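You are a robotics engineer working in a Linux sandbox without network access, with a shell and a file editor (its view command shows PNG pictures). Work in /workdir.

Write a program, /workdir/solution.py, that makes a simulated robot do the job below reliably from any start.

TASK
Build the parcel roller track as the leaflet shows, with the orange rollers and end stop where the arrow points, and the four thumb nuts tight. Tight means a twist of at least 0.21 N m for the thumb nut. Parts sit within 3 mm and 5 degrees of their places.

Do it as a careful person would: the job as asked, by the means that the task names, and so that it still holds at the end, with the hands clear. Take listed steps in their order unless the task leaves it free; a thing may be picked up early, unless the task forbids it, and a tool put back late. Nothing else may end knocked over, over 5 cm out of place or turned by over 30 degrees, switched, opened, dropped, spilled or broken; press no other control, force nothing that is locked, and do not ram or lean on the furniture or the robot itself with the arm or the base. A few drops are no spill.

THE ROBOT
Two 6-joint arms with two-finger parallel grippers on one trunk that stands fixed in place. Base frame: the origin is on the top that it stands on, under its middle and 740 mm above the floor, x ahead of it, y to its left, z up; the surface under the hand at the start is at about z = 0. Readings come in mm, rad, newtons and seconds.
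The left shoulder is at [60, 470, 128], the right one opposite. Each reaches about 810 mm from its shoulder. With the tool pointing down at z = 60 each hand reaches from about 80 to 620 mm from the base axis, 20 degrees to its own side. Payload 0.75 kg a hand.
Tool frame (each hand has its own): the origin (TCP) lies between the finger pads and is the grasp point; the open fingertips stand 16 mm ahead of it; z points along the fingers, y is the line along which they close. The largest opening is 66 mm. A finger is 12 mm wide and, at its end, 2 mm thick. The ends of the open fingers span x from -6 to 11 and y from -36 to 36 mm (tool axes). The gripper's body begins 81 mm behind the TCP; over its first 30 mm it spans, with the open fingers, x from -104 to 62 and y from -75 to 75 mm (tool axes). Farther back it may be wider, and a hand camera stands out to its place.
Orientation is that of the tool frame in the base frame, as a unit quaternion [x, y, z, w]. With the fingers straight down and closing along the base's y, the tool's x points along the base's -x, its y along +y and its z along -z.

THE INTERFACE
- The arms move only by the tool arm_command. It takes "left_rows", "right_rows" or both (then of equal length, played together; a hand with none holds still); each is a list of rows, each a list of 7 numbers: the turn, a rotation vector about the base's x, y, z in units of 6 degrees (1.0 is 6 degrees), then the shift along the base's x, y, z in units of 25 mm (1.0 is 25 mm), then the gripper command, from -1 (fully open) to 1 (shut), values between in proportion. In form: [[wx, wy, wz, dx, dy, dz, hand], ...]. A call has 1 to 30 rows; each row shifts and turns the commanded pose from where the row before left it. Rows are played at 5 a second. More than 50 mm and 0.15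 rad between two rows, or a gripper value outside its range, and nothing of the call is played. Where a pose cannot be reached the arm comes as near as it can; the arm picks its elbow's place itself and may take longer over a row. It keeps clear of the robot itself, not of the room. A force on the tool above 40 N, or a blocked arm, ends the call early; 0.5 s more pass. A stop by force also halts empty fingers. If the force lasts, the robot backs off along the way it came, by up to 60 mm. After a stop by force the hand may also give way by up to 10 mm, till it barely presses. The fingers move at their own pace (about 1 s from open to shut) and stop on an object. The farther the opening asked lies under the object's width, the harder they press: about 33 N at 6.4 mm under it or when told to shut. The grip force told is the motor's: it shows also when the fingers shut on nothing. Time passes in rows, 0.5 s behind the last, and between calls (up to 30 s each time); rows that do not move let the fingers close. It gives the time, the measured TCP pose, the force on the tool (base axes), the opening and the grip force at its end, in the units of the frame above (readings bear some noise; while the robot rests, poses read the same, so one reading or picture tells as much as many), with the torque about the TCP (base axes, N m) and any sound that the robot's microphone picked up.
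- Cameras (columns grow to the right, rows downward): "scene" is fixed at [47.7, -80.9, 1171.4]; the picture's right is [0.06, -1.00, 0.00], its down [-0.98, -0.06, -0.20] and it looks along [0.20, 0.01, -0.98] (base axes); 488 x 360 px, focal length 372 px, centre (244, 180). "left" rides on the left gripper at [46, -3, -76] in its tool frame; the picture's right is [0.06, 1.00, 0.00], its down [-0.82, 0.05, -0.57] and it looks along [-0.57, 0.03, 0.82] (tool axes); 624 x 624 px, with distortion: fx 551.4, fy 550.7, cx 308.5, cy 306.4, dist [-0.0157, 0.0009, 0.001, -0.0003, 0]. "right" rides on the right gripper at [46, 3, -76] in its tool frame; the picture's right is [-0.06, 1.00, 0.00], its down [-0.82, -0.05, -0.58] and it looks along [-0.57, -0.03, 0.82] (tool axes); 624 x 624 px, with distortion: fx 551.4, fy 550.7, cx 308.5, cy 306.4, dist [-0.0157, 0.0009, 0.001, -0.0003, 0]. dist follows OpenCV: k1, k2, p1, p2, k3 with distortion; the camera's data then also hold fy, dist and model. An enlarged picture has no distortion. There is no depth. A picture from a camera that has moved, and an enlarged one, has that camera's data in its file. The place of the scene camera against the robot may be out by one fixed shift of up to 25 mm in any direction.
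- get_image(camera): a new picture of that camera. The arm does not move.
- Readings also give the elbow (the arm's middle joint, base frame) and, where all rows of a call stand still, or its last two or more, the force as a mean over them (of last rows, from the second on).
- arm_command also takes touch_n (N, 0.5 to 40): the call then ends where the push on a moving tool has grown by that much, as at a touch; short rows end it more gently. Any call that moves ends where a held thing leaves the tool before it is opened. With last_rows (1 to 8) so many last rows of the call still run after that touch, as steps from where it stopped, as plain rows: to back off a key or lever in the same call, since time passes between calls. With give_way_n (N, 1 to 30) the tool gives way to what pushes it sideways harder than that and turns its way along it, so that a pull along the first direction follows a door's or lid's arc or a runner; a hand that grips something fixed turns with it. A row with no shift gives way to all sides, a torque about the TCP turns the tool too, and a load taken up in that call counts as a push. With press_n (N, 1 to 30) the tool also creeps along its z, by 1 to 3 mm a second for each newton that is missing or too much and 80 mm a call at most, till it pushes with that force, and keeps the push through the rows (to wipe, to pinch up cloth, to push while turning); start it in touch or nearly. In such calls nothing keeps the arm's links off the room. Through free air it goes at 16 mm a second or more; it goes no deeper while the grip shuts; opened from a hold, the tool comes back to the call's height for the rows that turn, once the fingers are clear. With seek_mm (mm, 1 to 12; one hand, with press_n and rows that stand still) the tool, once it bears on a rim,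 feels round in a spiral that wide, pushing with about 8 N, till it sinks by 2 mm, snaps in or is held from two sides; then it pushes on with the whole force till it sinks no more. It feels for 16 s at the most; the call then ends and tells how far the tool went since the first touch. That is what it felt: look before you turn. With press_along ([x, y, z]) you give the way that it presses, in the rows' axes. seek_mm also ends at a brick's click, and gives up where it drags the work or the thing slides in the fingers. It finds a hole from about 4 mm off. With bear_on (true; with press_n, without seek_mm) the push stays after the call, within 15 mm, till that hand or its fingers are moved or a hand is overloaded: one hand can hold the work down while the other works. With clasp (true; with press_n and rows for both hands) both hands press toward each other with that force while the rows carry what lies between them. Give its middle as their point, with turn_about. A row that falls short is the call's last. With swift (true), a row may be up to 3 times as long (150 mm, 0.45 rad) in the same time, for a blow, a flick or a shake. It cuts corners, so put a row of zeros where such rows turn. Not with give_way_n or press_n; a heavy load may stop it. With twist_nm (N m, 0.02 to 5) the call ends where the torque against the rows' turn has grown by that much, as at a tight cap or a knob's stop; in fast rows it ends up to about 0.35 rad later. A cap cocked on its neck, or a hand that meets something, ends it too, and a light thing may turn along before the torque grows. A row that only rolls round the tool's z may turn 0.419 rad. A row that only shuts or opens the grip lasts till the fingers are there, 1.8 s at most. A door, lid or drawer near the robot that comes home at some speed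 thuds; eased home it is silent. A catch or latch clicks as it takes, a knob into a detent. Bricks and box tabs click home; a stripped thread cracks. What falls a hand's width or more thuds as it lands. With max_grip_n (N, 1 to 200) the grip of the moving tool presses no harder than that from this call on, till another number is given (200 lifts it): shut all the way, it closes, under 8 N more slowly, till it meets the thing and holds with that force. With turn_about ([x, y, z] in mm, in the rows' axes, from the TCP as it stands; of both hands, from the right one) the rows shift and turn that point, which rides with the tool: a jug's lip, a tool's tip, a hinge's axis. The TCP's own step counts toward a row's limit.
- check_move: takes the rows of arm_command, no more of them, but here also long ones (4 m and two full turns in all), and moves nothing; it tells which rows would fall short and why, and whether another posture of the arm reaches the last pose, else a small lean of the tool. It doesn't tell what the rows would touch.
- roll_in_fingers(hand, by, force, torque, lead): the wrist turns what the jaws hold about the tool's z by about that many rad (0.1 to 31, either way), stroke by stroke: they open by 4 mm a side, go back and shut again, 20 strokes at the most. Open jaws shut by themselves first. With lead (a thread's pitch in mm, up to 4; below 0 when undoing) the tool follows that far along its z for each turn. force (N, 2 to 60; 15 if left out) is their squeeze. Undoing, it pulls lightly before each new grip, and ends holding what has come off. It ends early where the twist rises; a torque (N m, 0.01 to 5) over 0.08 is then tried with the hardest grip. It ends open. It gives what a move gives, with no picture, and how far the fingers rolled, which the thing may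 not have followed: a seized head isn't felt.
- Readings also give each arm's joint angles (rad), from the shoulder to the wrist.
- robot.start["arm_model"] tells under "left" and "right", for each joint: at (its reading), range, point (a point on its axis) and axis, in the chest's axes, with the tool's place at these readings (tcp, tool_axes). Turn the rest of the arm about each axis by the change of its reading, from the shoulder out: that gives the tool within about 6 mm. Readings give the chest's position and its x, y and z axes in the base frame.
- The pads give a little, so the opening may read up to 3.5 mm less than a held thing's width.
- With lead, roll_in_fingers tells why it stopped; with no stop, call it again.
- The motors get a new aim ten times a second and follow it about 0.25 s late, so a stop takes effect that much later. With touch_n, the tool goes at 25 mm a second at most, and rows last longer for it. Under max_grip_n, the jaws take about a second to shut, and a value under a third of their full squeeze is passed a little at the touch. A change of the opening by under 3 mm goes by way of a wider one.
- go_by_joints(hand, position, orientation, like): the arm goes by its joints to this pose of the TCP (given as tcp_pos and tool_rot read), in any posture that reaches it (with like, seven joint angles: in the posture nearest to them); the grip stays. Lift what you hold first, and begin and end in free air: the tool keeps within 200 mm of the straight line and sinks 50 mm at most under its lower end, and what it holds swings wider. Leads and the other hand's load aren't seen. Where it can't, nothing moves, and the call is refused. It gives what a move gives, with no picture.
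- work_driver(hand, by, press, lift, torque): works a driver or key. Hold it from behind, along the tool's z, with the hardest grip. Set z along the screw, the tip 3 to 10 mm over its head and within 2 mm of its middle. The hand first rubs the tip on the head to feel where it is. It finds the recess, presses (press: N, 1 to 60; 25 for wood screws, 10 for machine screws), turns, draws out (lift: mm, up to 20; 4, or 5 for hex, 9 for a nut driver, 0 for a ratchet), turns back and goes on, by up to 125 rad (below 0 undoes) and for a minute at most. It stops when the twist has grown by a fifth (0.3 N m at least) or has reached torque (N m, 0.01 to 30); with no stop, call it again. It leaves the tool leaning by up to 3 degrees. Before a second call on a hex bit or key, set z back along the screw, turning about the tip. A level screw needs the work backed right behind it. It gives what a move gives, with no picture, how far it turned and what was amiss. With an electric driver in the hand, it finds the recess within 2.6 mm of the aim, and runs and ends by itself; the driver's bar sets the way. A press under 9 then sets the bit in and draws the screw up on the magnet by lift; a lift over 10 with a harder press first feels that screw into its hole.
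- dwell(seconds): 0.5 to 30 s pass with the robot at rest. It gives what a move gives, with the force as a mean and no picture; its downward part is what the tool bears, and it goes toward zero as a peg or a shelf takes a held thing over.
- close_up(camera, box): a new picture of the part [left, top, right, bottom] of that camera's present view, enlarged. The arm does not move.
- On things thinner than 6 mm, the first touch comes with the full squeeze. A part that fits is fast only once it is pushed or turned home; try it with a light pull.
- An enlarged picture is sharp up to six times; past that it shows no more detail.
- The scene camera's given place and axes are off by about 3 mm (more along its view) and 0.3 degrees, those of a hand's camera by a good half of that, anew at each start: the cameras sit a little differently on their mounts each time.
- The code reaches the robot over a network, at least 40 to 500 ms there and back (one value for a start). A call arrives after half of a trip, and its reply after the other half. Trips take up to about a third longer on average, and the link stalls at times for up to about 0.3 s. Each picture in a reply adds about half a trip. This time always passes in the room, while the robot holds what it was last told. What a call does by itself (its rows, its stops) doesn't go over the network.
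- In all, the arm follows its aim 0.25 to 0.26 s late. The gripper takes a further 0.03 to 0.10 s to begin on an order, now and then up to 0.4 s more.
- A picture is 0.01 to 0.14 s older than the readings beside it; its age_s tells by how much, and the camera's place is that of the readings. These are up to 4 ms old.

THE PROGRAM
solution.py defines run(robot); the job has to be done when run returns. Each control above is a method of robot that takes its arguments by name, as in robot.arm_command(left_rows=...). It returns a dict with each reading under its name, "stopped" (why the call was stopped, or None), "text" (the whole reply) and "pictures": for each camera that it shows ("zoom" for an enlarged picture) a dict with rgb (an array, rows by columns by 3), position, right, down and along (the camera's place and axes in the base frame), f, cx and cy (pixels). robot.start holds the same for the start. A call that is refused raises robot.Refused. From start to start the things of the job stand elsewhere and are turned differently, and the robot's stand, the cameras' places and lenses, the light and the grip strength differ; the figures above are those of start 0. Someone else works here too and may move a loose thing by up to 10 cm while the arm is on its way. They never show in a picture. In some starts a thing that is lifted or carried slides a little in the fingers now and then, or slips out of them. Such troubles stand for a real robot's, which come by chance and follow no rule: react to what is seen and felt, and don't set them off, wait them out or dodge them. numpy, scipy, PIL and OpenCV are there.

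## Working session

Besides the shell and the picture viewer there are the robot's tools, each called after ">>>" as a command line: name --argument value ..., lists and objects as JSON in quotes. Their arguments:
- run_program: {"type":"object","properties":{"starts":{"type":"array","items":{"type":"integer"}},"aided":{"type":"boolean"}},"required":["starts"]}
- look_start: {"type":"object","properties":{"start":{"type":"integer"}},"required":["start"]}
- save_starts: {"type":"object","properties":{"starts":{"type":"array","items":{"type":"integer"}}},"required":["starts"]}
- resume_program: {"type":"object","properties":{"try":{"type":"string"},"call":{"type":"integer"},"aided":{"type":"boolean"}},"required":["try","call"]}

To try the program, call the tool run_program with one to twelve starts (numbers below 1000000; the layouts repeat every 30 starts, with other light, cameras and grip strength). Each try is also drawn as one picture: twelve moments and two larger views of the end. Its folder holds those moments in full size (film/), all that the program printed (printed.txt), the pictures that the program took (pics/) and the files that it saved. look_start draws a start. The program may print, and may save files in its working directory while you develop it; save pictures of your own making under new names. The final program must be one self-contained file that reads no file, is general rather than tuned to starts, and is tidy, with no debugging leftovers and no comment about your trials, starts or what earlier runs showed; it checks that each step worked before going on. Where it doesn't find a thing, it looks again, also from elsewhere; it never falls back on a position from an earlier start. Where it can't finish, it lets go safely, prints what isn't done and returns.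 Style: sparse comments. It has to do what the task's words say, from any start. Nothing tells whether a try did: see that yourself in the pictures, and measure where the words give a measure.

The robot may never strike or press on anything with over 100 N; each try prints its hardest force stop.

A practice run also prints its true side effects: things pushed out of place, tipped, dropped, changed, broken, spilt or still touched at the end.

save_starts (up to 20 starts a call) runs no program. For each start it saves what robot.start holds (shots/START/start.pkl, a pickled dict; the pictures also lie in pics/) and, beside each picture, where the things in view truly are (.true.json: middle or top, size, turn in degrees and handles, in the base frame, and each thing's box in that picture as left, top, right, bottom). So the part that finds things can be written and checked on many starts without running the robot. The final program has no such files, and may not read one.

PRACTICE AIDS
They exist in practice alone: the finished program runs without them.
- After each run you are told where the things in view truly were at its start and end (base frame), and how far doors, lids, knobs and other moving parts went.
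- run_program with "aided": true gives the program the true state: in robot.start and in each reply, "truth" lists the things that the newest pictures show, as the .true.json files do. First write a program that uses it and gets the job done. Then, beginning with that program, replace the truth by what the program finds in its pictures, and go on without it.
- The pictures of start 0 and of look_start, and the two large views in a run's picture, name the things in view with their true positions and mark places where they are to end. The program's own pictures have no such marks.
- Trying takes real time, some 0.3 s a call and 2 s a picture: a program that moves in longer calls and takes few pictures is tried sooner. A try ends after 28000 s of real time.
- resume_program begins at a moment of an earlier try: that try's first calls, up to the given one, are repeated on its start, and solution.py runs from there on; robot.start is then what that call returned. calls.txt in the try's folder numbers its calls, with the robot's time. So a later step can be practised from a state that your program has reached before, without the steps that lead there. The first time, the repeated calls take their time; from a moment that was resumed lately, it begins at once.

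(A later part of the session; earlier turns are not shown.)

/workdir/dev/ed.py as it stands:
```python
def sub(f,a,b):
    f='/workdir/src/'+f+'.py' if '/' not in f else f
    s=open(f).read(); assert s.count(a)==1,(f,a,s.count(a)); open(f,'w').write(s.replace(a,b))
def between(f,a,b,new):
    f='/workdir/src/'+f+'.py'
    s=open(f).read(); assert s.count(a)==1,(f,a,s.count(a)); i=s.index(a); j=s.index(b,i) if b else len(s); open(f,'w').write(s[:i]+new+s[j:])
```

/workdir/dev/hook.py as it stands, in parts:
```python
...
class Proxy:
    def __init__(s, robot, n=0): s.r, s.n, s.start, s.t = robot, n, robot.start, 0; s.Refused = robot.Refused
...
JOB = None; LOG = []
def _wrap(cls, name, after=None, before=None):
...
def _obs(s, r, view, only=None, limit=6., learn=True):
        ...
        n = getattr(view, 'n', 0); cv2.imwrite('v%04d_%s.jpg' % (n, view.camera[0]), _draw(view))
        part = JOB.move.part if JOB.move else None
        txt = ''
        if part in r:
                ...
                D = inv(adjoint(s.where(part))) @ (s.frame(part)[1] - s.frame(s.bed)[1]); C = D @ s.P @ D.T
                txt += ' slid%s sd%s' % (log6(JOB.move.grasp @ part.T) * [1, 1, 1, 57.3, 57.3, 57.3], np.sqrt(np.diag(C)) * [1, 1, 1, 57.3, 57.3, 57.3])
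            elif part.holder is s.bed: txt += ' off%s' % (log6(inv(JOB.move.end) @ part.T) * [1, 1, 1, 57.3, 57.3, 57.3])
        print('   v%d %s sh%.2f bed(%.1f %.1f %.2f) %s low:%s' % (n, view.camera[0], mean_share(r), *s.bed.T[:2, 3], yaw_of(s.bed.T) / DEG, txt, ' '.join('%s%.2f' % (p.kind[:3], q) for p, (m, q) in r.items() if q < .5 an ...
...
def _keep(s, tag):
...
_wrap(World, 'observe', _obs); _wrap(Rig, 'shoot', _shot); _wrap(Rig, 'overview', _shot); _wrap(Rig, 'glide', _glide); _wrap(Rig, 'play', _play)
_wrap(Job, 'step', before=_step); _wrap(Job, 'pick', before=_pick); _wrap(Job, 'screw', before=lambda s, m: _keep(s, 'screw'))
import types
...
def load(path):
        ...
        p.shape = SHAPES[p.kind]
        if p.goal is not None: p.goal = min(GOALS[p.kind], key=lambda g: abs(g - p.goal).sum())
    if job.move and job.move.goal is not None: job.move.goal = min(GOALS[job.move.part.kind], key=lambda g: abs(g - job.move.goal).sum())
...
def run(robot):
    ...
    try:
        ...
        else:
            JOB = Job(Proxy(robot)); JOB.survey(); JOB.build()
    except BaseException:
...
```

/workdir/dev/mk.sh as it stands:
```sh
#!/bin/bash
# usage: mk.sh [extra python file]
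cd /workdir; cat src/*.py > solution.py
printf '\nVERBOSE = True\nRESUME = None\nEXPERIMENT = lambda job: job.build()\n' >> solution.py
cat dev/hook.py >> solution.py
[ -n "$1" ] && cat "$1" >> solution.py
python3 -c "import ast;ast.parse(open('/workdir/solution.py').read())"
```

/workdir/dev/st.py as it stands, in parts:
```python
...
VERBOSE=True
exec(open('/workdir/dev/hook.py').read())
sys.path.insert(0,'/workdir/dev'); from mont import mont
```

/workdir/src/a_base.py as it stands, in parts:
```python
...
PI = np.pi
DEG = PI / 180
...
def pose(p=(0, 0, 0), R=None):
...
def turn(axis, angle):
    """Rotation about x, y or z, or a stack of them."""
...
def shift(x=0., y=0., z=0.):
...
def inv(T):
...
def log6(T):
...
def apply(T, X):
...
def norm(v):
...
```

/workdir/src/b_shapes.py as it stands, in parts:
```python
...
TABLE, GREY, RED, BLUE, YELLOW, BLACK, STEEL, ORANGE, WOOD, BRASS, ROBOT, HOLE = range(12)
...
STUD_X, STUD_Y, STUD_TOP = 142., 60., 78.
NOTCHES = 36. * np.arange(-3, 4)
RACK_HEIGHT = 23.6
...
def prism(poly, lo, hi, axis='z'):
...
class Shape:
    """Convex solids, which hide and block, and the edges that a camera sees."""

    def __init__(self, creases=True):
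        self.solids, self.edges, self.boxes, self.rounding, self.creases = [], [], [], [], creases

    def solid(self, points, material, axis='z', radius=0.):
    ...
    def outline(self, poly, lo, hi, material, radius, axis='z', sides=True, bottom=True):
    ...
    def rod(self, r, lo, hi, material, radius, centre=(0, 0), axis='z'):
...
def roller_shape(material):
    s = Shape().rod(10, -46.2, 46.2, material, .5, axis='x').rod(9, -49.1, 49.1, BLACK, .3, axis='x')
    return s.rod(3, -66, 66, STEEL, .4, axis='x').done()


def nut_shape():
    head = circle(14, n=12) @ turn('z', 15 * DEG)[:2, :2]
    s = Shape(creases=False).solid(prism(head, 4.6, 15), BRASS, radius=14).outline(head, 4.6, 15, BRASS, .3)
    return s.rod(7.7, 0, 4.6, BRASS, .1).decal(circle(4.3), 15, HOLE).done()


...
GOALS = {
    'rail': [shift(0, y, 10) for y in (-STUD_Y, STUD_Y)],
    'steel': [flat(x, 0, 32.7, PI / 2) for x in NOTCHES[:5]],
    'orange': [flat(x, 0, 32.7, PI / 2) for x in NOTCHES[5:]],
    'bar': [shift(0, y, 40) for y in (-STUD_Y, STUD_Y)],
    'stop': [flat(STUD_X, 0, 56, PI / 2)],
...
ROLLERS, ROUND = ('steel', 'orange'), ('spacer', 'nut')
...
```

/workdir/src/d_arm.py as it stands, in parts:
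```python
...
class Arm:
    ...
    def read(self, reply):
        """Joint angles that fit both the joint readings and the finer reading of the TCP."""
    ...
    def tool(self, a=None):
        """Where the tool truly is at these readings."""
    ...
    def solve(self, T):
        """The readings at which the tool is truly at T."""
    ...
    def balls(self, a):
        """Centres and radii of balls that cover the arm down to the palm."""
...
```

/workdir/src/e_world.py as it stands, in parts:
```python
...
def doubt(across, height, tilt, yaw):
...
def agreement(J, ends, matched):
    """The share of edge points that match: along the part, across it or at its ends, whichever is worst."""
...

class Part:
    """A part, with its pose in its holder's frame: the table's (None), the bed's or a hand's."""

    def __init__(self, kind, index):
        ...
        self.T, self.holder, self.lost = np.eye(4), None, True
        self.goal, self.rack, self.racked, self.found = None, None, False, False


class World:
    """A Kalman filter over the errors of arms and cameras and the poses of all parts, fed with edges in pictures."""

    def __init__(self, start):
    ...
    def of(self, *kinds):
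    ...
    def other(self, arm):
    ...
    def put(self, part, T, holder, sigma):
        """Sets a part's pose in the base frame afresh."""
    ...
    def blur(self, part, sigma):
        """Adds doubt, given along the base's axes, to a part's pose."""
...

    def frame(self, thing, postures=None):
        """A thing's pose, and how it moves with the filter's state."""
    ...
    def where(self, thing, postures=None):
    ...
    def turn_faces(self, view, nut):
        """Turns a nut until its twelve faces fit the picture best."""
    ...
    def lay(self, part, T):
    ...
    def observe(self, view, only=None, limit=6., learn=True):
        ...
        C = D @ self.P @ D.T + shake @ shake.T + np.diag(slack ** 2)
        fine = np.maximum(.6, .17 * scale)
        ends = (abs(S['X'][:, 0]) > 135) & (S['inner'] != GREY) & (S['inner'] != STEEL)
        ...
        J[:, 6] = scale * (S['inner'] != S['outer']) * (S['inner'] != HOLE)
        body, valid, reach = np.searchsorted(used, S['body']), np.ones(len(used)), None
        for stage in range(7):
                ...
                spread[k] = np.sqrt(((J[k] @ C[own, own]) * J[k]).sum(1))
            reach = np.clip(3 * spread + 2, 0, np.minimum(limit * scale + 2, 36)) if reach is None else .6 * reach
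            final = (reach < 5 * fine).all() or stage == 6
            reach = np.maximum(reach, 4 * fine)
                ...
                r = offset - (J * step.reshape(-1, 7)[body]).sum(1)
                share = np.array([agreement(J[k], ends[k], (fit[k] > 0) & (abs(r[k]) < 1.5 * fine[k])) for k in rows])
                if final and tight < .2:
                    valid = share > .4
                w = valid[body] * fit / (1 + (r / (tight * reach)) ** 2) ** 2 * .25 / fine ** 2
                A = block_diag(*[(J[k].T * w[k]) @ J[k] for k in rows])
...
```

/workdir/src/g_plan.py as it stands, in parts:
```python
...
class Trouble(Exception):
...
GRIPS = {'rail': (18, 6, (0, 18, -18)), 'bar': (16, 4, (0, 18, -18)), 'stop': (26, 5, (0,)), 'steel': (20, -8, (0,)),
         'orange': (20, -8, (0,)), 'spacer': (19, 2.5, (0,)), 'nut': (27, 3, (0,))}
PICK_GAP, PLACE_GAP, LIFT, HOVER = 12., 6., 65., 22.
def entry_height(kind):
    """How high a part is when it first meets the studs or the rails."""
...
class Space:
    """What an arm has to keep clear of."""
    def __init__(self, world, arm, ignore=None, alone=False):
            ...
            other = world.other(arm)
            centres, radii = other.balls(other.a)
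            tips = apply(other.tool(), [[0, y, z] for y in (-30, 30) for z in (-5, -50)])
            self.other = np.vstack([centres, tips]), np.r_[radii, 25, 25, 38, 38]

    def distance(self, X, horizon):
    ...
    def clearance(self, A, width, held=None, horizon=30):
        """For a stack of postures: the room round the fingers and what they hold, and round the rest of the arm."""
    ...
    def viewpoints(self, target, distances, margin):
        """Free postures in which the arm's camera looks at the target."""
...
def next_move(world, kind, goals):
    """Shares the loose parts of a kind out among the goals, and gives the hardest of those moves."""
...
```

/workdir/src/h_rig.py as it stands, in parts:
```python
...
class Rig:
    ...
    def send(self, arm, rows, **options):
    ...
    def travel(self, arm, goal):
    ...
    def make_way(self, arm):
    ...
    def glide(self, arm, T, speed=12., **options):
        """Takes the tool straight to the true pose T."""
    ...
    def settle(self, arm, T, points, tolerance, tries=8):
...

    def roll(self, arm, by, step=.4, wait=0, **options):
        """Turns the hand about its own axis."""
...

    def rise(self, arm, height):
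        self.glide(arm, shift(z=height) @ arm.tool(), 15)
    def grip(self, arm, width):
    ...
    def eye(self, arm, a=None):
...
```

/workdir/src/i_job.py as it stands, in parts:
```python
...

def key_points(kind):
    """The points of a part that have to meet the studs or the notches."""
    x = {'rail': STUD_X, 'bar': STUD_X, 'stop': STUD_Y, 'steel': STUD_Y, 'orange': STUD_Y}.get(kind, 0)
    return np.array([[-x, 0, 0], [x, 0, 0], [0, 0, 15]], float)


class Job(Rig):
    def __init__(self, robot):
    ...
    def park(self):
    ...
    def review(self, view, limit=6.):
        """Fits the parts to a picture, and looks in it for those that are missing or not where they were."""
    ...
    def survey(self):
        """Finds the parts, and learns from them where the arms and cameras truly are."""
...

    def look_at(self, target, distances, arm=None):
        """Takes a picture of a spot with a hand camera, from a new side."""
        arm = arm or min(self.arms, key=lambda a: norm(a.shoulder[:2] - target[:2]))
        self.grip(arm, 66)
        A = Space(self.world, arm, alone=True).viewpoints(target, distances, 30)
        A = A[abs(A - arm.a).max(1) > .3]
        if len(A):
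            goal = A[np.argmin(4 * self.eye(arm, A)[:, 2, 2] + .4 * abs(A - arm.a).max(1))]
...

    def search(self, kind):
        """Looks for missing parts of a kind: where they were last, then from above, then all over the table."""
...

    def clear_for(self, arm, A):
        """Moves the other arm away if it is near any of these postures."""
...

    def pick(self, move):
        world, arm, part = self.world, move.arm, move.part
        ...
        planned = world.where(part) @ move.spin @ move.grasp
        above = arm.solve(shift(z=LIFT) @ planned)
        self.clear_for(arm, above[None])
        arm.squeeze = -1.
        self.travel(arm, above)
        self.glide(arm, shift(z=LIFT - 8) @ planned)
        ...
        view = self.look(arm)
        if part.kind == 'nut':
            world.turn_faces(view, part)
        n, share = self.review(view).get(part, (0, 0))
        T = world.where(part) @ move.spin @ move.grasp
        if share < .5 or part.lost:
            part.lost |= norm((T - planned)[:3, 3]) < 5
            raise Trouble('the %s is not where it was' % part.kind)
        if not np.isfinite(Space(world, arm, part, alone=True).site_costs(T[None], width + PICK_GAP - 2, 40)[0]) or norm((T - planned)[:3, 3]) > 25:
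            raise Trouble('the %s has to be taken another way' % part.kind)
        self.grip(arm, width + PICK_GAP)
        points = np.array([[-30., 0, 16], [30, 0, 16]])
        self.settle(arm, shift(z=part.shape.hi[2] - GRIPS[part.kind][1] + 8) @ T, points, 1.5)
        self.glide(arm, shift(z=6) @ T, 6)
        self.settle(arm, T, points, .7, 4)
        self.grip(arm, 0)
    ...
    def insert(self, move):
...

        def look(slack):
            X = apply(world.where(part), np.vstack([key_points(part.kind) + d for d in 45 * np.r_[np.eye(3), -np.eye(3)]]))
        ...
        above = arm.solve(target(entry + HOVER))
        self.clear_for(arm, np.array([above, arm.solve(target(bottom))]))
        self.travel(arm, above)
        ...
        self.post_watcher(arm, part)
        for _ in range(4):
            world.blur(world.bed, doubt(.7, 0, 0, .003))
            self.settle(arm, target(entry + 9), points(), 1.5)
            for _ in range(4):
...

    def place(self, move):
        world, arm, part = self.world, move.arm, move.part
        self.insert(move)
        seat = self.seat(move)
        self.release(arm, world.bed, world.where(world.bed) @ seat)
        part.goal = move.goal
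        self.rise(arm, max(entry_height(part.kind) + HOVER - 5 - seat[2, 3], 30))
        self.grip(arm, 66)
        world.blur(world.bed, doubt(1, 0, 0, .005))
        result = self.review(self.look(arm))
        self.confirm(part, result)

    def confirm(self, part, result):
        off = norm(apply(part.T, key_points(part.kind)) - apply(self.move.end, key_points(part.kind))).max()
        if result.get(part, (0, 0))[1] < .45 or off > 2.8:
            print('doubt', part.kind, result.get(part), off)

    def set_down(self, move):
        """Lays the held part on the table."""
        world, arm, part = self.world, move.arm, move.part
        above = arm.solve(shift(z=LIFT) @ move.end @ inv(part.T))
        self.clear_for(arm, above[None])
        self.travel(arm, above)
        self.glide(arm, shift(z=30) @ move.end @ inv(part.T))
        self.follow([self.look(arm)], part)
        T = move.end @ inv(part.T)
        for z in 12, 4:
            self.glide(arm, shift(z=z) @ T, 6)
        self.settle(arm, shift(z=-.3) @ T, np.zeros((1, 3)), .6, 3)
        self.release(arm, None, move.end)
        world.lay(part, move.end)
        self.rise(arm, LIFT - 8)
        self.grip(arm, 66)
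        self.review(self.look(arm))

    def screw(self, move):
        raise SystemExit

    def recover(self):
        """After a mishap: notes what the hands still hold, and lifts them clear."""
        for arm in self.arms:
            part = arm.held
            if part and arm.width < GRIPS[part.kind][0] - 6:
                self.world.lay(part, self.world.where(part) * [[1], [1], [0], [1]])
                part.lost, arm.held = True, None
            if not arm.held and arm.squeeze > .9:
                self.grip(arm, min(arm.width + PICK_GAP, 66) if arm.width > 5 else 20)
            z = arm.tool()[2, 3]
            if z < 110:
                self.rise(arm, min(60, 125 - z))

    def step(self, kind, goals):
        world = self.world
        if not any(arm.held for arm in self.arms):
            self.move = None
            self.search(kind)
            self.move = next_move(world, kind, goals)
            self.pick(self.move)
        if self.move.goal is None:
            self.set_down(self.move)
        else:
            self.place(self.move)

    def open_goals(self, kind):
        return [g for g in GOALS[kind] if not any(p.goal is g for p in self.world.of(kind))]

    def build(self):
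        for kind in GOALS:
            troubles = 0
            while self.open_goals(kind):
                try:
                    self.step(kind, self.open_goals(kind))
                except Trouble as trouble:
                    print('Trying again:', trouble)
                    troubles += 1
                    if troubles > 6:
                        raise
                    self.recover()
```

View /workdir/view/a.png

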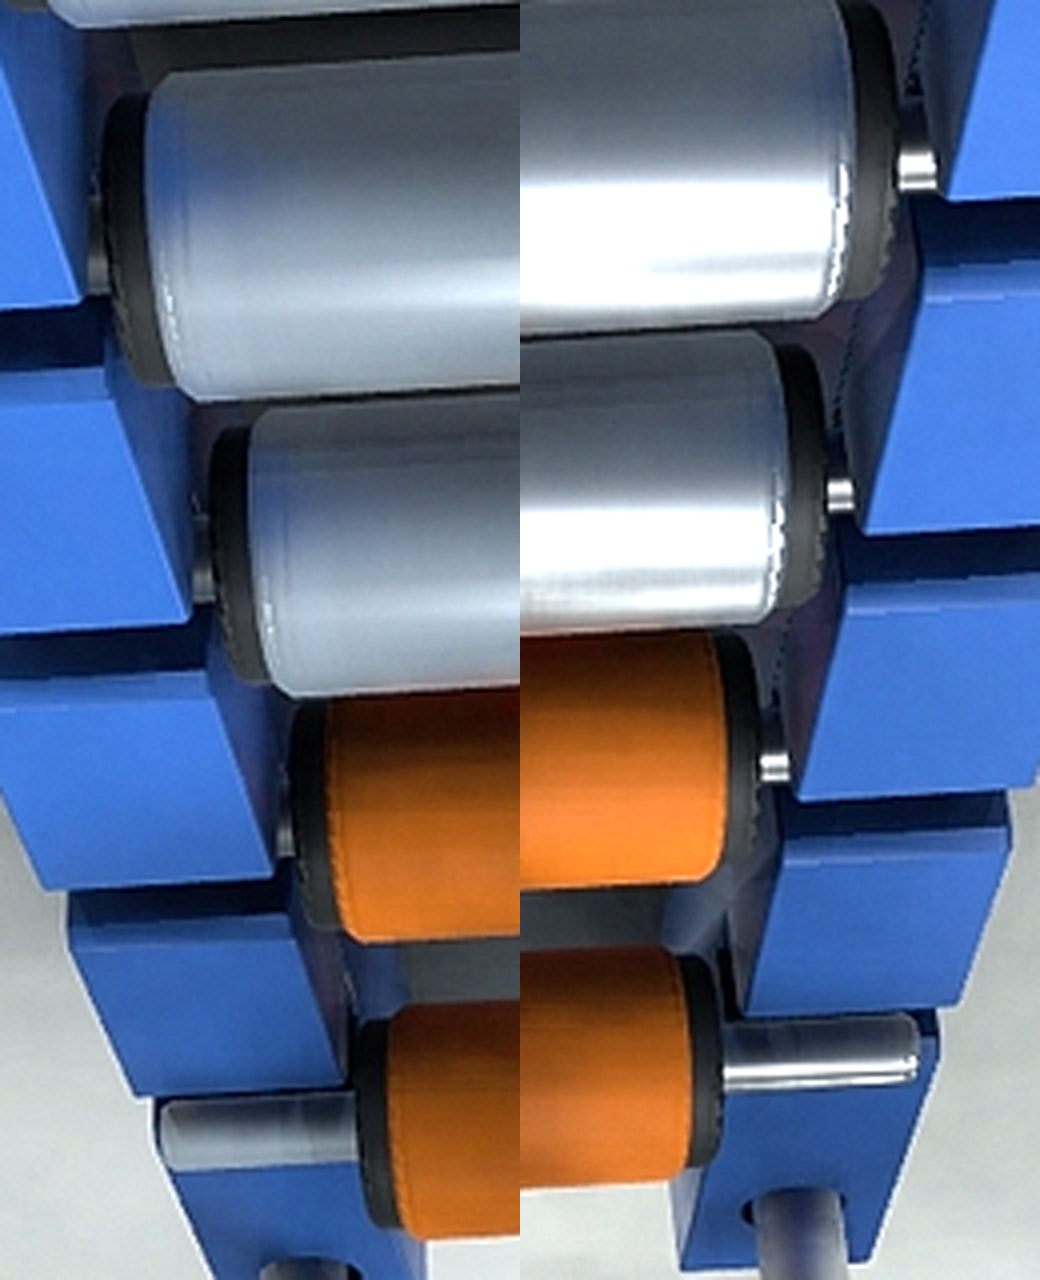

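```bash
cd /workdir; python3 - <<'E'
exec(open('/workdir/dev/ed.py').read())
sub('b_shapes','''    def __init__(self, creases=True):
        self.solids, self.edges, self.boxes, self.rounding, self.creases = [], [], [], [], creases
''','''    def __init__(self, rough=.17, creases=True):
        self.solids, self.edges, self.boxes, self.rounding = [], [], [], []
        self.rough, self.creases = rough, creases
''')
sub('b_shapes',"s = Shape().rod(10, -46.2, 46.2, material, .5, axis='x').rod(9, -49.1, 49.1, BLACK, .3, axis='x')","s = Shape(.25).rod(10, -46.1, 46.1, material, .6, axis='x').rod(9, -49.1, 49.1, BLACK, .4, axis='x')")
sub('b_shapes',"""Shape(creases=False).solid(prism(head, 4.6, 15), BRASS, radius=14).outline(head, 4.6, 15, BRASS, .3)
    return s.rod(7.7, 0, 4.6,""","""Shape(.3, creases=False).solid(prism(head, 5, 15), BRASS, radius=14).outline(head, 5, 15, BRASS, .3)
    return s.rod(7.7, 0, 5,""")
sub('e_world',"fine = np.maximum(.6, .17 * scale)","fine = np.maximum(.6, np.array([p.shape.rough for p in parts])[S['body']] * scale)")
sub('e_world',"""            reach = np.clip(3 * spread + 2, 0, np.minimum(limit * scale + 2, 36)) if reach is None else .6 * reach
""","""            if stage == 0:
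                reach = np.clip(3 * spread + 2, 0, np.minimum(limit * scale + 2, 36))
                tracked = np.array([np.median(spread[k] / scale[k]) < 2 for k in rows])
            else:
                reach = .6 * reach
""")
sub('e_world',"body, valid, reach = np.searchsorted(used, S['body']), np.ones(len(used)), None","body, valid = np.searchsorted(used, S['body']), np.ones(len(used))")
sub('e_world',"""                share = np.array([agreement(J[k], ends[k], (fit[k] > 0) & (abs(r[k]) < 1.5 * fine[k])) for k in rows])
                if final and tight < .2:
                    valid = share > .4
""","""                matched = (fit > 0) & (abs(r) < 1.5 * fine)
                if final and tight < .2:
                    share = np.array([agreement(J[k], ends[k], matched[k]) for k in rows])
                    valid = (share > .4) | tracked & np.array([matched[k].mean() > .5 for k in rows])
""")
sub('e_world',"self.goal, self.rack, self.racked, self.found = None, None, False, False","self.goal, self.seat, self.rack, self.racked, self.found = None, None, None, False, False")
sub('e_world',"""    def frame(self, thing""","""    def jostle(self):
        \"\"\"The bed may have slid a little, and the parts on it within their play.\"\"\"
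        self.blur(self.bed, doubt(.7, 0, 0, .003))
        for p in self.parts:
            if p.goal is not None and p.kind != 'nut':
                play = 1. if p.kind in ROLLERS else .6
                self.put(p, self.where(self.bed) @ p.seat, self.bed, doubt(play, .3, .3 / p.shape.size, play / p.shape.size))

    def frame(self, thing""")
sub('g_plan',"""            centres, radii = other.balls(other.a)
            tips = apply(other.tool(), [[0, y, z] for y in (-30, 30) for z in (-5, -50)])
            self.other = np.vstack([centres, tips]), np.r_[radii, 25, 25, 38, 38]
""","""            rolls = np.arange(0, 6, .5) if other.held and other.held.kind == 'nut' else [0]
            centres, radii = other.balls(other.a + np.outer(rolls, np.eye(6)[5]))
            tips = apply(other.tool(), [[0, y, z] for y in (-30, 30) for z in (-5, -50)])
            self.other = np.vstack([*centres, tips]), np.r_[np.tile(radii, len(rolls)), 25, 25, 38, 38]
""")
between('h_rig',"    def roll(self","    def rise(self","""    def roll(self, arm, by, step=.4, **options):
        \"\"\"Turns the hand about its own axis; tells whether a rising twist stopped it.\"\"\"
        n = int(abs(by) / step) + 1
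        arm.command = arm.command @ turn('z', by)
        return self.send(arm, [np.r_[arm.command[:3, 2] * by / n / (6 * DEG), 0, 0, 0]] * n, **options)['stopped']

""")
between('i_job',"    def clear_for","    def pick(","""    def clear_for(self, arm, A, reach=80):
        \"\"\"Moves the other arm away if it is near any of these postures, or within reach of the fingers.\"\"\"
        centres, radii = arm.balls(A)
        centres = np.concatenate([centres, apply(arm.tool(A), [[0, 0, -30]])], 1)
        there, sizes = Space(self.world, arm).other
        if (norm(centres[:, :, None] - there) - np.r_[radii, max(reach, 80)][:, None] - sizes).min() < 45:
            self.make_way(self.world.other(arm))

""")
sub('i_job',"""        above = arm.solve(shift(z=LIFT) @ planned)
        self.clear_for(arm, above[None])
""","""        above = arm.solve(shift(z=LIFT) @ planned)
        self.clear_for(arm, above[None], part.shape.size)
""")
sub('i_job',"self.clear_for(arm, np.array([above, arm.solve(target(bottom))]))","self.clear_for(arm, np.array([above, arm.solve(target(bottom))]), part.shape.size)")
sub('i_job',"""        self.clear_for(arm, above[None])
        self.travel(arm, above)
        self.glide(arm, shift(z=30)""","""        self.clear_for(arm, above[None], part.shape.size)
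        self.travel(arm, above)
        self.glide(arm, shift(z=30)""")
between('i_job',"        for _ in range(4):\n            world.blur(world.bed","            self.settle(arm, target(entry + 9)","        for _ in range(4):\n            world.jostle()\n")
sub('i_job',"""            if part.kind == 'nut':
                return self.screw(move)
            self.glide(arm, target(entry - 7), 3, gain=.2)
            world.blur(world.bed, doubt(.7, 0, 0, .003))
            look(1.5)
            heights = apply(world.where(part), key_points(part.kind)[:2])[:, 2]
            if heights.max() < entry - 3.5 and np.ptp(heights) < 4.5:
                break
            self.rise(arm, entry + 12 - heights.min())
        else:
            raise Trouble('the %s does not go in' % part.kind)
        z = heights.mean()
""","""            if part.kind == 'nut':
                if self.start_thread(arm):
                    return
            else:
                self.glide(arm, target(entry - 7), 3, gain=.2)
                world.blur(world.bed, doubt(.7, 0, 0, .003))
                look(1.5)
                if heights().max() < entry - 3.5 and np.ptp(heights()) < 4.5:
                    break
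            self.rise(arm, entry + 12 - heights().min())
        else:
            raise Trouble('the %s does not go in' % part.kind)
        z = heights().mean()
""")
sub('i_job',"""        def look(slack):""","""        def heights():
            return apply(world.where(part), key_points(part.kind)[:2])[:, 2]

        def look(slack):""")
between('i_job',"    def place(self","    def set_down","""    def place(self, move):
        world, arm, part = self.world, move.arm, move.part
        if arm.held:
            self.insert(move)
            part.seat = self.seat(move)
            left = np.clip(world.where(part)[2, 3], STUD_TOP - 3.5, STUD_TOP - 2) - part.seat[2, 3] if part.kind == 'nut' else 0
            self.release(arm, world.bed, shift(z=left) @ world.where(world.bed) @ part.seat)
        if part.kind == 'nut':
            self.fasten(move)
        self.rise(arm, max(entry_height(part.kind) + HOVER - 5 - part.seat[2, 3], 30))
        self.grip(arm, 66)
        self.move = None
        self.confirm(arm, part)
        part.goal = move.goal

    def confirm(self, arm, part):
        \"\"\"Looks whether a part that was just let go sits in its place.\"\"\"
        world = self.world
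        world.jostle()
        for distances in None, (230, 280), (330, 380):
            if distances:
                self.aim_at(world.where(part)[:3, 3], distances, arm)
            view = self.look(arm)
            if part.kind == 'nut':
                world.blur(part, doubt(0, 1.5, 0, 0))
                world.turn_faces(view, part)
            n, share = self.review(view).get(part, (0, 0))
            if share > .45 and n > 15:
                break
        else:
            part.lost = True
            raise Trouble('the %s is not to be seen in its place' % part.kind)
        if part.off_seat() > 2.8:
            raise Trouble('the %s does not sit in its place' % part.kind)

""")
sub('e_world',"""

class World:""","""
    def off_seat(self):
        X = key_points(self.kind)
        return norm(apply(self.T, X) - apply(self.seat, X)).max()


class World:""")
between('i_job',"def key_points","class Job","")
sub('e_world',"""class Part:""",'''def key_points(kind):
    """The points of a part that have to meet the studs or the notches."""
    x = {'rail': STUD_X, 'bar': STUD_X, 'stop': STUD_Y, 'steel': STUD_Y, 'orange': STUD_Y}.get(kind, 0)
    return np.array([[-x, 0, 0], [x, 0, 0], [0, 0, 15 * (kind not in ROLLERS)]], float)


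class Part:''')
between('i_job',"    def look_at(","    def search(","""    def aim_at(self, target, distances, arm):
        \"\"\"Brings a hand's camera to look at a spot from a new side.\"\"\"
        self.grip(arm, 66)
        A = Space(self.world, arm, alone=True).viewpoints(target, distances, 30)
        A = A[abs(A - arm.a).max(1) > .3]
        if len(A):
            goal = A[np.argmin(4 * self.eye(arm, A)[:, 2, 2] + .4 * abs(A - arm.a).max(1))]
            self.clear_for(arm, goal[None])
            self.travel(arm, goal)

    def look_at(self, target, distances):
        arm = min(self.arms, key=lambda a: norm(a.shoulder[:2] - target[:2]))
        self.aim_at(target, distances, arm)
        return self.review(self.look(arm))

""")
between('i_job',"    def screw(self","    def recover(","""    # ------------------------------------------------------------ the nuts

    def start_thread(self, arm):
        \"\"\"Sets the held nut on the stud and turns it; tells whether it then holds against a light pull.\"\"\"
        nut = pose(R=arm.command[:3, :3]) @ arm.held.T
        rows = [np.zeros(6)] * 6 + [np.r_[-nut[:3, 2] * .13 / (6 * DEG), 0, 0, 0]] * 16
        self.send(arm, rows, press_n=3, turn_about=nut[:3, 3].tolist())
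        z = self.world.where(arm.held)[2, 3]
        self.send(arm, np.zeros((7, 6)), press_n=4, press_along=nut[:3, 2].tolist())
        return self.world.where(arm.held)[2, 3] < min(z + 2.5, STUD_TOP + .5)

    def fasten(self, move):
        \"\"\"Runs a started nut down, stroke by stroke, and tightens it.\"\"\"
        world, arm, nut = self.world, move.arm, move.part
        wide = GRIPS['nut'][0] + 10

        def posture(height, roll=None):
            a = arm.solve(world.where(world.bed) @ shift(z=height) @ nut.seat @ move.grasp)
            return a if roll is None else np.r_[a[:5], roll]

        rolls = np.arange(*arm.limits[:, 5], .1)
        fingers, rest = Space(world, arm, nut).clearance(np.array([posture(0, r) for r in rolls]), wide)
        blocked, middle = rolls[(fingers < .5) | (rest < 6)], posture(0)[5] + 1.6
        first = max(blocked[blocked < middle - 1], default=rolls[0]) + .15
        last = min(blocked[blocked > middle + 1], default=rolls[-1]) - .15
        seated = False
        for _ in range(30):
            self.grip(arm, wide)
            self.roll(arm, first - arm.a[5])
            height = max(0, (nut.T - nut.seat)[2, 3])
            self.settle(arm, arm.tool(posture(height, first)), np.zeros((1, 3)), .8, 4)
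            if seated and self.tighten(arm, last - first):
                nut.T = shift(z=-min(height, 1)) @ nut.T
                self.grip(arm, wide)
                return
            if not seated:
                self.grip(arm, GRIPS['nut'][0] - 3)
                stopped = self.roll(arm, last - first, twist_nm=.1)
            drop = PITCH * (arm.a[5] - first) / (2 * PI)
            nut.T = shift(z=-min(drop, height)) @ nut.T
            seated = not seated and bool(stopped) or height - drop < -.3
        raise Trouble('a nut does not get tight')

    def tighten(self, arm, room):
        \"\"\"Turns the nut slowly with the hardest grip; tells whether the twist got high enough.\"\"\"
        self.grip(arm, 0)
        if not self.roll(arm, min(room - .4, 1.5), .025, twist_nm=.2):
            return False
        twists = []
        while len(twists) < 12 and max(twists, default=0) < FIRM:
            self.roll(arm, .02)
            twists.append(arm.twist)
        return max(twists) > TIGHT + .08

    # ------------------------------------------------------------ the order of work

""")
between('i_job',"    def recover(",None,"""    def recover(self):
        \"\"\"After a mishap: notes what the hands still hold, and lifts them clear.\"\"\"
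        move = self.move
        for arm in self.arms:
            part = arm.held
            if part and arm.width < GRIPS[part.kind][0] - 6:
                self.world.lay(part, self.world.where(part) * [[1], [1], [0], [1]])
                part.lost, arm.held = True, None
            if not arm.held and arm.squeeze > -.9:
                self.grip(arm, min(arm.width + 10, 66) if arm.width > 5 else 20)
            z = arm.tool()[2, 3]
            if z < 110:
                self.rise(arm, min(60, 125 - z))
        if move and not move.arm.held and not (move.part.kind == 'nut' and move.part.holder is self.world.bed):
            self.move = None

    def step(self, kind, goals):
        if self.move is None:
            self.search(kind)
            self.move = next_move(self.world, kind, goals)
            self.pick(self.move)
        if self.move.goal is None:
            self.set_down(self.move)
        else:
            self.place(self.move)

    def open_goals(self, kind):
        return [g for g in GOALS[kind] if not any(p.goal is g for p in self.world.of(kind))]

    def build(self):
        for kind in GOALS:
            troubles = 0
            while self.open_goals(kind):
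                try:
                    self.step(kind, self.open_goals(kind))
                except Trouble as trouble:
                    print('Trying again:', trouble)
                    troubles += 1
                    if troubles > 6:
                        raise
                    self.recover()
""")
sub('i_job',"""        self.grip(arm, 66)
        self.review(self.look(arm))
""","""        self.grip(arm, 66)
        self.move = None
        self.review(self.look(arm))
""")
sub('b_shapes',"NOTCHES = 36.","PITCH, TIGHT, FIRM = 1.25, .21, .36\nNOTCHES = 36.")
sub('/workdir/dev/hook.py',"_wrap(Job, 'screw', before=lambda s, m: _keep(s, 'screw'))","""_wrap(Job, 'start_thread', after=lambda s, r, arm: print('   thread', r, 'z %.1f' % s.world.where(arm.held)[2, 3], arm.force))
_wrap(Job, 'tighten', after=lambda s, r, arm, room: print('   tighten', r, 'twist %.2f room %.1f h %.1f' % (arm.twist, room, s.move.part.T[2, 3])))""")
sub('/workdir/dev/hook.py',"""        part = JOB.move.part if JOB.move else None
""","""        if JOB.move: JOB.last_move = JOB.move
        mv = getattr(JOB, 'last_move', None); part = mv.part if mv else None
""")
sub('/workdir/dev/hook.py',"log6(JOB.move.grasp @ part.T)","log6(mv.grasp @ part.T)")
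sub('/workdir/dev/hook.py',"log6(inv(JOB.move.end) @ part.T)","log6(inv(mv.end) @ part.T)")
sub('/workdir/dev/hook.py',"        if p.goal is not None: p.goal =","        if not hasattr(p, 'seat'): p.seat = p.T\n        if p.goal is not None: p.goal =")
sub('/workdir/dev/hook.py',"JOB.survey(); JOB.build()","JOB.survey(); JOB.build(); JOB.park()")
E
cat > dev/n4.py <<'E'

RESUME='/workdir/runs/020_start0/state_0654_nut.pkl'
_st=Job.start_thread; _first=[]
def st(self,arm):
    if not _first:
        _first.append(1); T=arm.tool(); self.glide(arm,shift(4,0,0)@T); self.glide(arm,shift(4,0,0)@T)
    return _st(self,arm)
Job.start_thread=st
def EXPERIMENT(job):
    job.world.bed.lost=False; job.move=None
    job.build(); job.park()
E
dev/mk.sh dev/n4.py; timeout 500 python3 dev/t6.py "range(0,30,3)"
```

```text
0 11s bed 218,5 back 537 
3 11s bed 224,5 back 537 RELAY-sto(350,-5)11
6 11s bed 293,2 back 537 RELAY-nut(125,10)8
9 10s bed 300,14 back 537 RELAY-nut(140,-35)10
12 14s bed 289,92 back 537 RELAY-spa(140,55)7
15 9s bed 243,81 back 487 
18 26s bed 270,43 back 537 RELAY-spa(140,40)7 RELAY-spa(140,10)6
21 10s bed 247,10 back 537 
24 11s bed 188,32 back 537 RELAY-sto(320,-35)8
27 12s bed 217,10 back 537 RELAY-sto(125,-140)9
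```

>>> resume_program --try "020_start0" --call 654 --aided true

```text
start 0: the program ran to its end; ended at 1641 s after 539 calls; force stops 0; side effects: none; picture: runs/025_start0/film.png
truly, at the start (base frame, mm): track bed middle [218.0, 5.0, 39.0], turned 80.0 degrees; notched rail middle [306.0, 244.0, 15.0], turned 179.0 degrees; guide bar middle [355.0, 298.0, 8.0], turned 4.0 degrees; spacer middle [356.0, 67.0, 6.0], turned -172.0 degrees; notched rail middle [329.0, -208.0, 15.0], turned -7.0 degrees; guide bar middle [381.0, -270.0, 8.0], turned 0.0 degrees; spacer middle [486.0, -307.0, 6.0], turned -76.0 degrees; end stop middle [464.0, 29.0, 12.0], turned 14.0 degrees; steel roller middle [257.0, 400.0, 24.0], turned 0.0 degrees; steel roller middle [257.0, -380.0, 24.0], turned 0.0 degrees; steel roller middle [369.0, 400.0, 24.0], turned 0.0 degrees; steel roller middle [371.0, -380.0, 24.0], turned 0.0 degrees; steel roller middle [425.0, 400.0, 24.0], turned 0.0 degrees; brake roller middle [315.0, 400.0, 24.0], turned 0.0 degrees; brake roller middle [313.0, -380.0, 24.0], turned 0.0 degrees; thumb nut middle [493.0, 162.0, 8.0], turned -48.0 degrees
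truly, at the end (base frame, mm): track bed middle [218.0, 4.0, 39.0], turned 80.0 degrees; notched rail middle [158.0, 16.0, 26.0], turned 80.0 degrees; guide bar middle [158.0, 16.0, 49.0], turned -100.0 degrees; spacer middle [360.0, 89.0, 6.0], turned 23.0 degrees; notched rail middle [276.0, -7.0, 26.0], turned 80.0 degrees; guide bar middle [276.0, -7.0, 49.0], turned 79.0 degrees; spacer middle [251.0, -146.0, 63.0], turned 10.0 degrees; end stop middle [244.0, 143.0, 69.0], turned 79.0 degrees; steel roller middle [215.0, 5.0, 33.0], turned 79.0 degrees; steel roller middle [202.0, -66.0, 33.0], turned -101.0 degrees; steel roller middle [222.0, 40.0, 33.0], turned 79.0 degrees; steel roller middle [196.0, -101.0, 33.0], turned -101.0 degrees; steel roller middle [209.0, -30.0, 33.0], turned 79.0 degrees; brake roller middle [235.0, 111.0, 33.0], turned 79.0 degrees; brake roller middle [228.0, 76.0, 33.0], turned -101.0 degrees; thumb nut middle [184.0, 155.0, 76.0], turned 51.0 degrees
   g1117 z101.9 e[0.31 0.13 0.43] r[-0.04 -0.01 -0.  ] f[ 1. -0.  1.]
      g1118 z98.9 e[-0.45 -0.13 -1.16] r[ 0.02  0.14 -0.07] f[-0.  0.  1.]
   thread True z 76.6 [1.9 2.5 1.1]
      g1124 z95.0 e[-0.71 -1.99  2.24] r[-0.94  0.95  0.21] f[-2. -1. -1.]
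      g1125 z95.0 e[-0.09 -0.67  2.34] r[-0.62  0.73 -0.08] f[0. 1. 0.]
      g1126 z95.0 e[0.62 0.29 1.61] r[-0.24  0.5  -0.12] f[2. 2. 1.]
      g1127 z95.0 e[ 0.22 -0.24 -0.25] r[-0.29  0.35 -0.18] f[3. 2. 0.]
      g1132 z93.9 e[-0.72  1.03 -1.61] r[-0.12  0.13  0.17] f[-1. -3. -1.]
      g1133 z93.9 e[-1.3  -0.82 -0.33] r[-0.26  0.22  0.19] f[ 2.  4. -1.]
      g1134 z93.9 e[-0.05  0.75  2.08] r[ 0.08 -0.01  0.06] f[-2. -3. -1.]
      g1135 z93.9 e[-0.94 -0.83 -1.1 ] r[-0.21  0.21  0.11] f[0. 0. 2.]
      g1140 z92.8 e[ 1.95 -0.23 -0.89] r[0.04 0.02 0.11] f[ 0.  1. -2.]
      g1141 z92.8 e[-0.4  -1.29 -0.84] r[-0.32  0.13  0.05] f[ 3.  3. -0.]
      g1142 z92.8 e[-0.82  1.44  0.63] r[ 0.33  0.3  -0.28] f[ 1. -0. -2.]
      g1143 z92.8 e[-0.01 -2.11 -2.1 ] r[-0.36 -0.05  0.21] f[ 2.  3. -1.]
      g1148 z91.7 e[-0.05  2.21  0.78] r[0.1  0.05 0.14] f[-1. -4.  0.]
      g1149 z91.7 e[-0.35 -0.5  -1.17] r[-0.26  0.07 -0.  ] f[ 2.  3. -2.]
      g1154 z90.5 e[0.68 1.19 0.93] r[ 0.23  0.11 -0.31] f[-2. -4. -0.]
      g1155 z90.5 e[ 1.2  -1.19 -0.29] r[-0.08 -0.27 -0.04] f[ 3.  4. -0.]
      g1156 z90.5 e[-0.39  0.03  0.69] r[ 0.12  0.07 -0.02] f[-2. -3. -1.]
      g1161 z89.4 e[-0.82  0.05 -0.18] r[0.06 0.02 0.36] f[2. 3. 0.]
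      g1162 z89.4 e[-0.39 -0.09  0.5 ] r[-0.14 -0.02  0.18] f[-2. -2. -1.]
      g1167 z88.3 e[-0.26  0.49 -0.13] r[-0.07  0.3   0.04] f[ 3.  4. -1.]
   [1169] arm_command stopped=stopped in row 10 (right hand): the torque grew by the amount asked; the commanded pose is now the measured one | 
      g1172 z87.7 e[0.9  1.61 5.08] r[-1.41  0.91  0.79] f[-2. -2. -0.]
      g1173 z87.7 e[2.04 2.59 5.72] r[-1.18  0.63  0.35] f[1. 2. 1.]
      g1174 z87.7 e[0.56 1.91 2.86] r[-1.05  0.9   0.18] f[ 1.  4. -1.]
      g1175 z87.7 e[2.02 0.8  2.31] r[-1.25  0.45  0.39] f[ 3.  4. -0.]
   [1177] arm_command stopped=stopped in row 11 (right hand): the torque grew by the amount asked; the commanded pose is now the measured one | 
   tighten True twist 0.40 room 5.6 h 68.7
      g1188 z119.5 e[1.86 1.81 1.47] r[ 0.27 -0.38  0.44] f[ 1.  0. -3.]
   v1190 r sh0.69 bed(218.1 1.7 79.66) nut 78:0.73 off[  0.29  -0.03   0.35  -0.03   0.01 -10.58] low:rai0.02 spa0.01
END call 1193 t 1640.7 cpu 14.136415843
```

```bash
cd /workdir; grep -E "^(==|  pick|   v|Try|   \[|   t|\S*Error)" runs/025_start0/printed.txt | cut -c1-180
```

```text
== nut call 654 t 0 lost []
  pick nut left at [494. 159.] cost 3.6 tilt 0 -> [142.  60.  68.]
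   v657 l sh0.45 bed(218.8 3.0 79.87) nut 67:0.65 low:
   v669 l sh0.60 bed(218.8 3.0 79.87) nut 77:0.84 slid[ 1.37  0.65 -0.26  0.45  0.21  0.01] sd[0.85 0.57 0.9  1.3  1.26 1.22] low:
   v675 l sh0.66 bed(218.9 2.8 79.88) nut 70:0.84 slid[ 1.45  0.56 -0.39  0.39  0.13  0.12] sd[0.68 0.43 0.88 1.39 1.32 1.26] low:sto0.50
   v674 r sh0.62 bed(218.8 2.8 79.93) nut 54:0.62 slid[ 1.96  0.47 -1.19  0.3  -0.11  0.17] sd[0.46 0.35 0.33 1.15 1.04 1.25] low:
   thread False z 81.7 [ 0.1 -0.8 -2.5]
   v685 l sh0.67 bed(219.0 2.9 79.91) nut 69:0.82 slid[ 1.84  0.49 -0.95  0.22 -0.23  0.3 ] sd[0.6  0.41 0.74 1.3  1.19 1.28] low:
   v684 r sh0.54 bed(219.0 2.9 79.96) nut 52:0.34 slid[ 1.94  0.44 -1.09  0.22 -0.23  0.3 ] sd[0.47 0.36 0.34 1.17 1.   1.28] low:nut0.34
   v695 l sh0.68 bed(219.0 2.8 79.97) nut 80:0.79 slid[ 1.83  0.35 -0.67 -0.01 -1.14  0.93] sd[0.68 0.43 0.9  1.62 1.38 2.05] low:
   v694 r sh0.61 bed(219.0 2.8 79.97) nut 55:0.59 slid[ 2.03  0.31 -1.02 -0.11 -1.04  0.92] sd[0.46 0.36 0.32 1.29 1.12 2.02] low:
   v702 l sh0.69 bed(219.0 2.8 79.98) nut 69:0.85 slid[ 1.84  0.36 -0.83 -0.16 -0.96  1.36] sd[0.54 0.37 0.72 1.37 1.21 1.88] low:sto0.44
   v701 r sh0.63 bed(219.0 2.8 79.99) nut 54:0.61 slid[ 1.95  0.34 -1.04 -0.08 -0.86  1.42] sd[0.41 0.32 0.29 1.17 1.   1.86] low:
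   thread True z 75.7 [ 0.2 -4.3  0.1]
   [757] arm_command stopped=stopped in row 11 (left hand): the torque grew by the amount asked; the commanded pose is now the measured one | 
   [765] arm_command stopped=stopped in row 12 (left hand): the torque grew by the amount asked; the commanded pose is now the measured one | 
   tighten True twist 0.36 room 5.6 h 68.3
   v778 l sh0.68 bed(219.1 3.0 79.94) nut 76:0.81 off[  0.04   0.17   0.57   0.01  -0.08 -12.86] low:
== nut call 778 t 1018 lost []
  pick nut right at [354. -96.] cost 3.5 tilt 0 -> [-142.   60.   68.]
   v781 r sh0.52 bed(219.1 2.9 79.95) nut 70:0.67 low:
   v790 r sh0.71 bed(218.9 2.9 79.89) nut 97:0.81 slid[ 1.7  -0.79  1.26  0.51 -0.21 -0.42] sd[0.85 0.39 0.78 1.26 1.21 1.2 ] low:
   v796 r sh0.56 bed(218.7 2.1 79.94) nut 83:0.55 slid[ 3.12 -0.72  2.39  0.51 -0.06 -0.44] sd[0.76 0.42 0.93 1.38 1.3  1.25] low:spa0.00
   v795 l sh0.49 bed(218.8 2.2 79.96) nut 80:0.67 slid[ 4.33 -0.64  1.1   0.54  2.22 -0.41] sd[0.38 0.39 0.24 1.46 1.21 2.09] low:spa0.00
   v801 r sh0.49 bed(218.7 2.1 79.96) nut 80:0.65 slid[ 4.34 -0.77  1.15  0.63  2.18 -0.4 ] sd[0.65 0.4  0.73 1.5  1.35 2.01] low:rai0.39 bar0.46 spa0.00
   v800 l sh0.48 bed(218.8 2.1 79.96) nut 77:0.59 slid[ 4.24 -0.75  1.34  0.55  1.86 -0.46] sd[0.35 0.34 0.23 1.28 1.06 1.98] low:spa0.00
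   thread False z 84.2 [ 0.  -0.8 -1.5]
   v811 r sh0.52 bed(218.7 2.1 79.95) nut 82:0.64 slid[ 4.12 -0.77  1.38  0.57  1.74 -0.38] sd[0.6  0.42 0.71 1.41 1.23 1.92] low:bar0.44 spa0.00
   v810 l sh0.45 bed(218.8 2.1 79.96) nut 79:0.62 slid[ 4.21 -0.74  1.29  0.51  1.6  -0.43] sd[0.34 0.35 0.23 1.24 1.02 1.89] low:spa0.00
   thread True z 76.3 [-1.2  0.1 -2.7]
   [885] arm_command stopped=stopped in row 10 (right hand): the torque grew by the amount asked; the commanded pose is now the measured one | 
   [893] arm_command stopped=stopped in row 7 (right hand): the torque grew by the amount asked; the commanded pose is now the measured one | 
   tighten True twist 0.30 room 3.6 h 68.8
   v909 r sh0.57 bed(219.2 2.7 79.86) nut 81:0.69 off[0.18 0.08 0.15 0.   0.01 2.29] low:bed0.35 rai0.17 ste0.21
== nut call 909 t 1192 lost []
  pick nut left at [397. 156.] cost 3.3 tilt 0 -> [142. -60.  68.]
   v912 l sh0.51 bed(218.6 1.9 79.99) nut 69:0.73 low:
   v920 l sh0.61 bed(218.6 1.9 79.99) nut 80:0.84 slid[ 0.99  0.51  1.16 -0.38 -0.34  0.08] sd[2.09 0.6  0.84 1.28 1.26 1.24] low:
   v928 l sh0.67 bed(218.7 2.3 79.98) nut 72:0.56 slid[ 0.59  0.6   0.67 -0.35 -0.41  0.05] sd[0.78 0.51 1.02 1.49 1.46 1.28] low:
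   v927 r sh0.44 bed(218.9 2.4 79.95) nut 67:0.09 slid[ 0.58  0.56  0.66 -0.34 -0.41  0.06] sd[0.73 0.49 1.02 1.49 1.46 1.28] low:nut0.09
   thread False z 85.6 [-0.4 -0.6 -4.1]
   v944 l sh0.71 bed(219.0 2.6 79.92) nut 67:0.77 slid[-1.41  0.52 -0.51  0.36  5.06 -0.17] sd[0.94 0.42 0.94 1.5  1.42 2.15] low:
   v943 r sh0.59 bed(218.9 2.6 79.94) nut 67:0.98 slid[-1.09  0.44 -1.07  0.35  5.05 -0.13] sd[0.65 0.31 0.36 1.15 0.94 2.1 ] low:sto0.49
   thread False z 84.3 [ 0.7 -0.5 -2.1]
   v964 l sh0.69 bed(218.9 2.6 79.91) nut 70:0.71 slid[-1.16  0.56 -0.87  0.39  4.92 -0.35] sd[0.79 0.4  0.74 1.28 1.13 1.96] low:
   v963 r sh0.62 bed(218.8 2.5 79.90) nut 65:0.92 slid[-1.02  0.45 -1.2   0.38  5.04 -0.34] sd[0.61 0.31 0.34 1.05 0.85 1.92] low:
   v970 l sh0.72 bed(218.8 2.6 79.90) nut 69:0.76 slid[-1.15  0.61 -0.92  0.44  4.89 -0.63] sd[0.7  0.35 0.72 1.22 1.08 1.8 ] low:
   v969 r sh0.60 bed(218.8 2.6 79.90) nut 67:0.92 slid[-1.04  0.51 -1.17  0.42  5.01 -0.63] sd[0.58 0.29 0.33 1.01 0.83 1.76] low:sto0.49
   thread True z 75.2 [ 4.1 -6.  -2.2]
   [996] arm_command stopped=stopped in row 5 (left hand): the torque grew by the amount asked; the commanded pose is now the measured one | 
   tighten False twist 0.04 room 5.6 h 72.7
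   [1014] arm_command stopped=stopped in row 5 (left hand): the torque grew by the amount asked; the commanded pose is now the measured one | 
   tighten False twist 0.00 room 5.6 h 72.1
   [1038] arm_command stopped=stopped in row 12 (left hand): the held thing left the tool; the commanded pose is now the measured one | 
   tighten False twist 0.05 room 5.6 h 69.9
   tighten False twist 0.03 room 5.6 h 68.0
   [1075] arm_command stopped=stopped in row 8 (left hand): the torque grew by the amount asked; the commanded pose is now the measured one | 
   [1083] arm_command stopped=stopped in row 4 (left hand): the torque grew by the amount asked; the commanded pose is now the measured one | 
   tighten True twist 0.38 room 5.6 h 68.0
   v1092 l sh0.66 bed(218.6 2.1 79.82) nut 75:0.81 off[ 0.15 -0.11  0.62  0.1   0.01  8.45] low:sto0.33
== nut call 1092 t 1478 lost []
  pick nut right at [ 489. -363.] cost 2.5 tilt 0 -> [-142.  -60.   68.]
   v1095 r sh0.47 bed(218.5 2.0 79.81) nut 70:0.67 low:
   v1102 r sh0.58 bed(218.5 2.0 79.81) nut 73:0.82 slid[ 0.76 -0.83  0.54  0.17 -0.2   0.12] sd[1.73 0.68 0.89 1.3  1.25 1.24] low:
   v1108 r sh0.63 bed(218.8 2.2 79.85) nut 82:0.63 slid[ 0.64 -0.96  0.69 -0.02 -0.23  0.22] sd[0.62 0.41 0.87 1.43 1.34 1.28] low:rai0.09
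   v1107 l sh0.80 bed(218.7 2.1 79.83) nut 22:0.72 slid[ 0.72 -0.96  0.61 -0.06 -0.33  0.23] sd[0.34 0.4  0.31 1.38 1.25 1.28] low:
   v1113 r sh0.62 bed(218.7 2.1 79.85) nut 82:0.58 slid[ 0.63 -0.98  0.74 -0.25 -0.29  0.32] sd[0.52 0.4  0.72 1.47 1.33 1.32] low:rai0.11
   v1112 l sh0.77 bed(218.7 2.1 79.85) nut 22:0.65 slid[ 0.71 -0.99  0.62 -0.27 -0.36  0.33] sd[0.33 0.39 0.29 1.4  1.23 1.31] low:
   v1116 r sh0.67 bed(218.6 2.1 79.86) nut 83:0.63 slid[ 0.63 -1.03  0.68 -0.44 -0.35  0.46] sd[0.53 0.39 0.73 1.5  1.32 1.36] low:rai0.21
   v1115 l sh0.78 bed(218.6 2.0 79.86) nut 22:0.64 slid[ 0.66 -1.03  0.66 -0.43 -0.42  0.47] sd[0.32 0.38 0.29 1.43 1.23 1.35] low:
   thread True z 76.6 [1.9 2.5 1.1]
   [1169] arm_command stopped=stopped in row 10 (right hand): the torque grew by the amount asked; the commanded pose is now the measured one | 
   [1177] arm_command stopped=stopped in row 11 (right hand): the torque grew by the amount asked; the commanded pose is now the measured one | 
   tighten True twist 0.40 room 5.6 h 68.7
   v1190 r sh0.69 bed(218.1 1.7 79.66) nut 78:0.73 off[  0.29  -0.03   0.35  -0.03   0.01 -10.58] low:rai0.02 spa0.01
```

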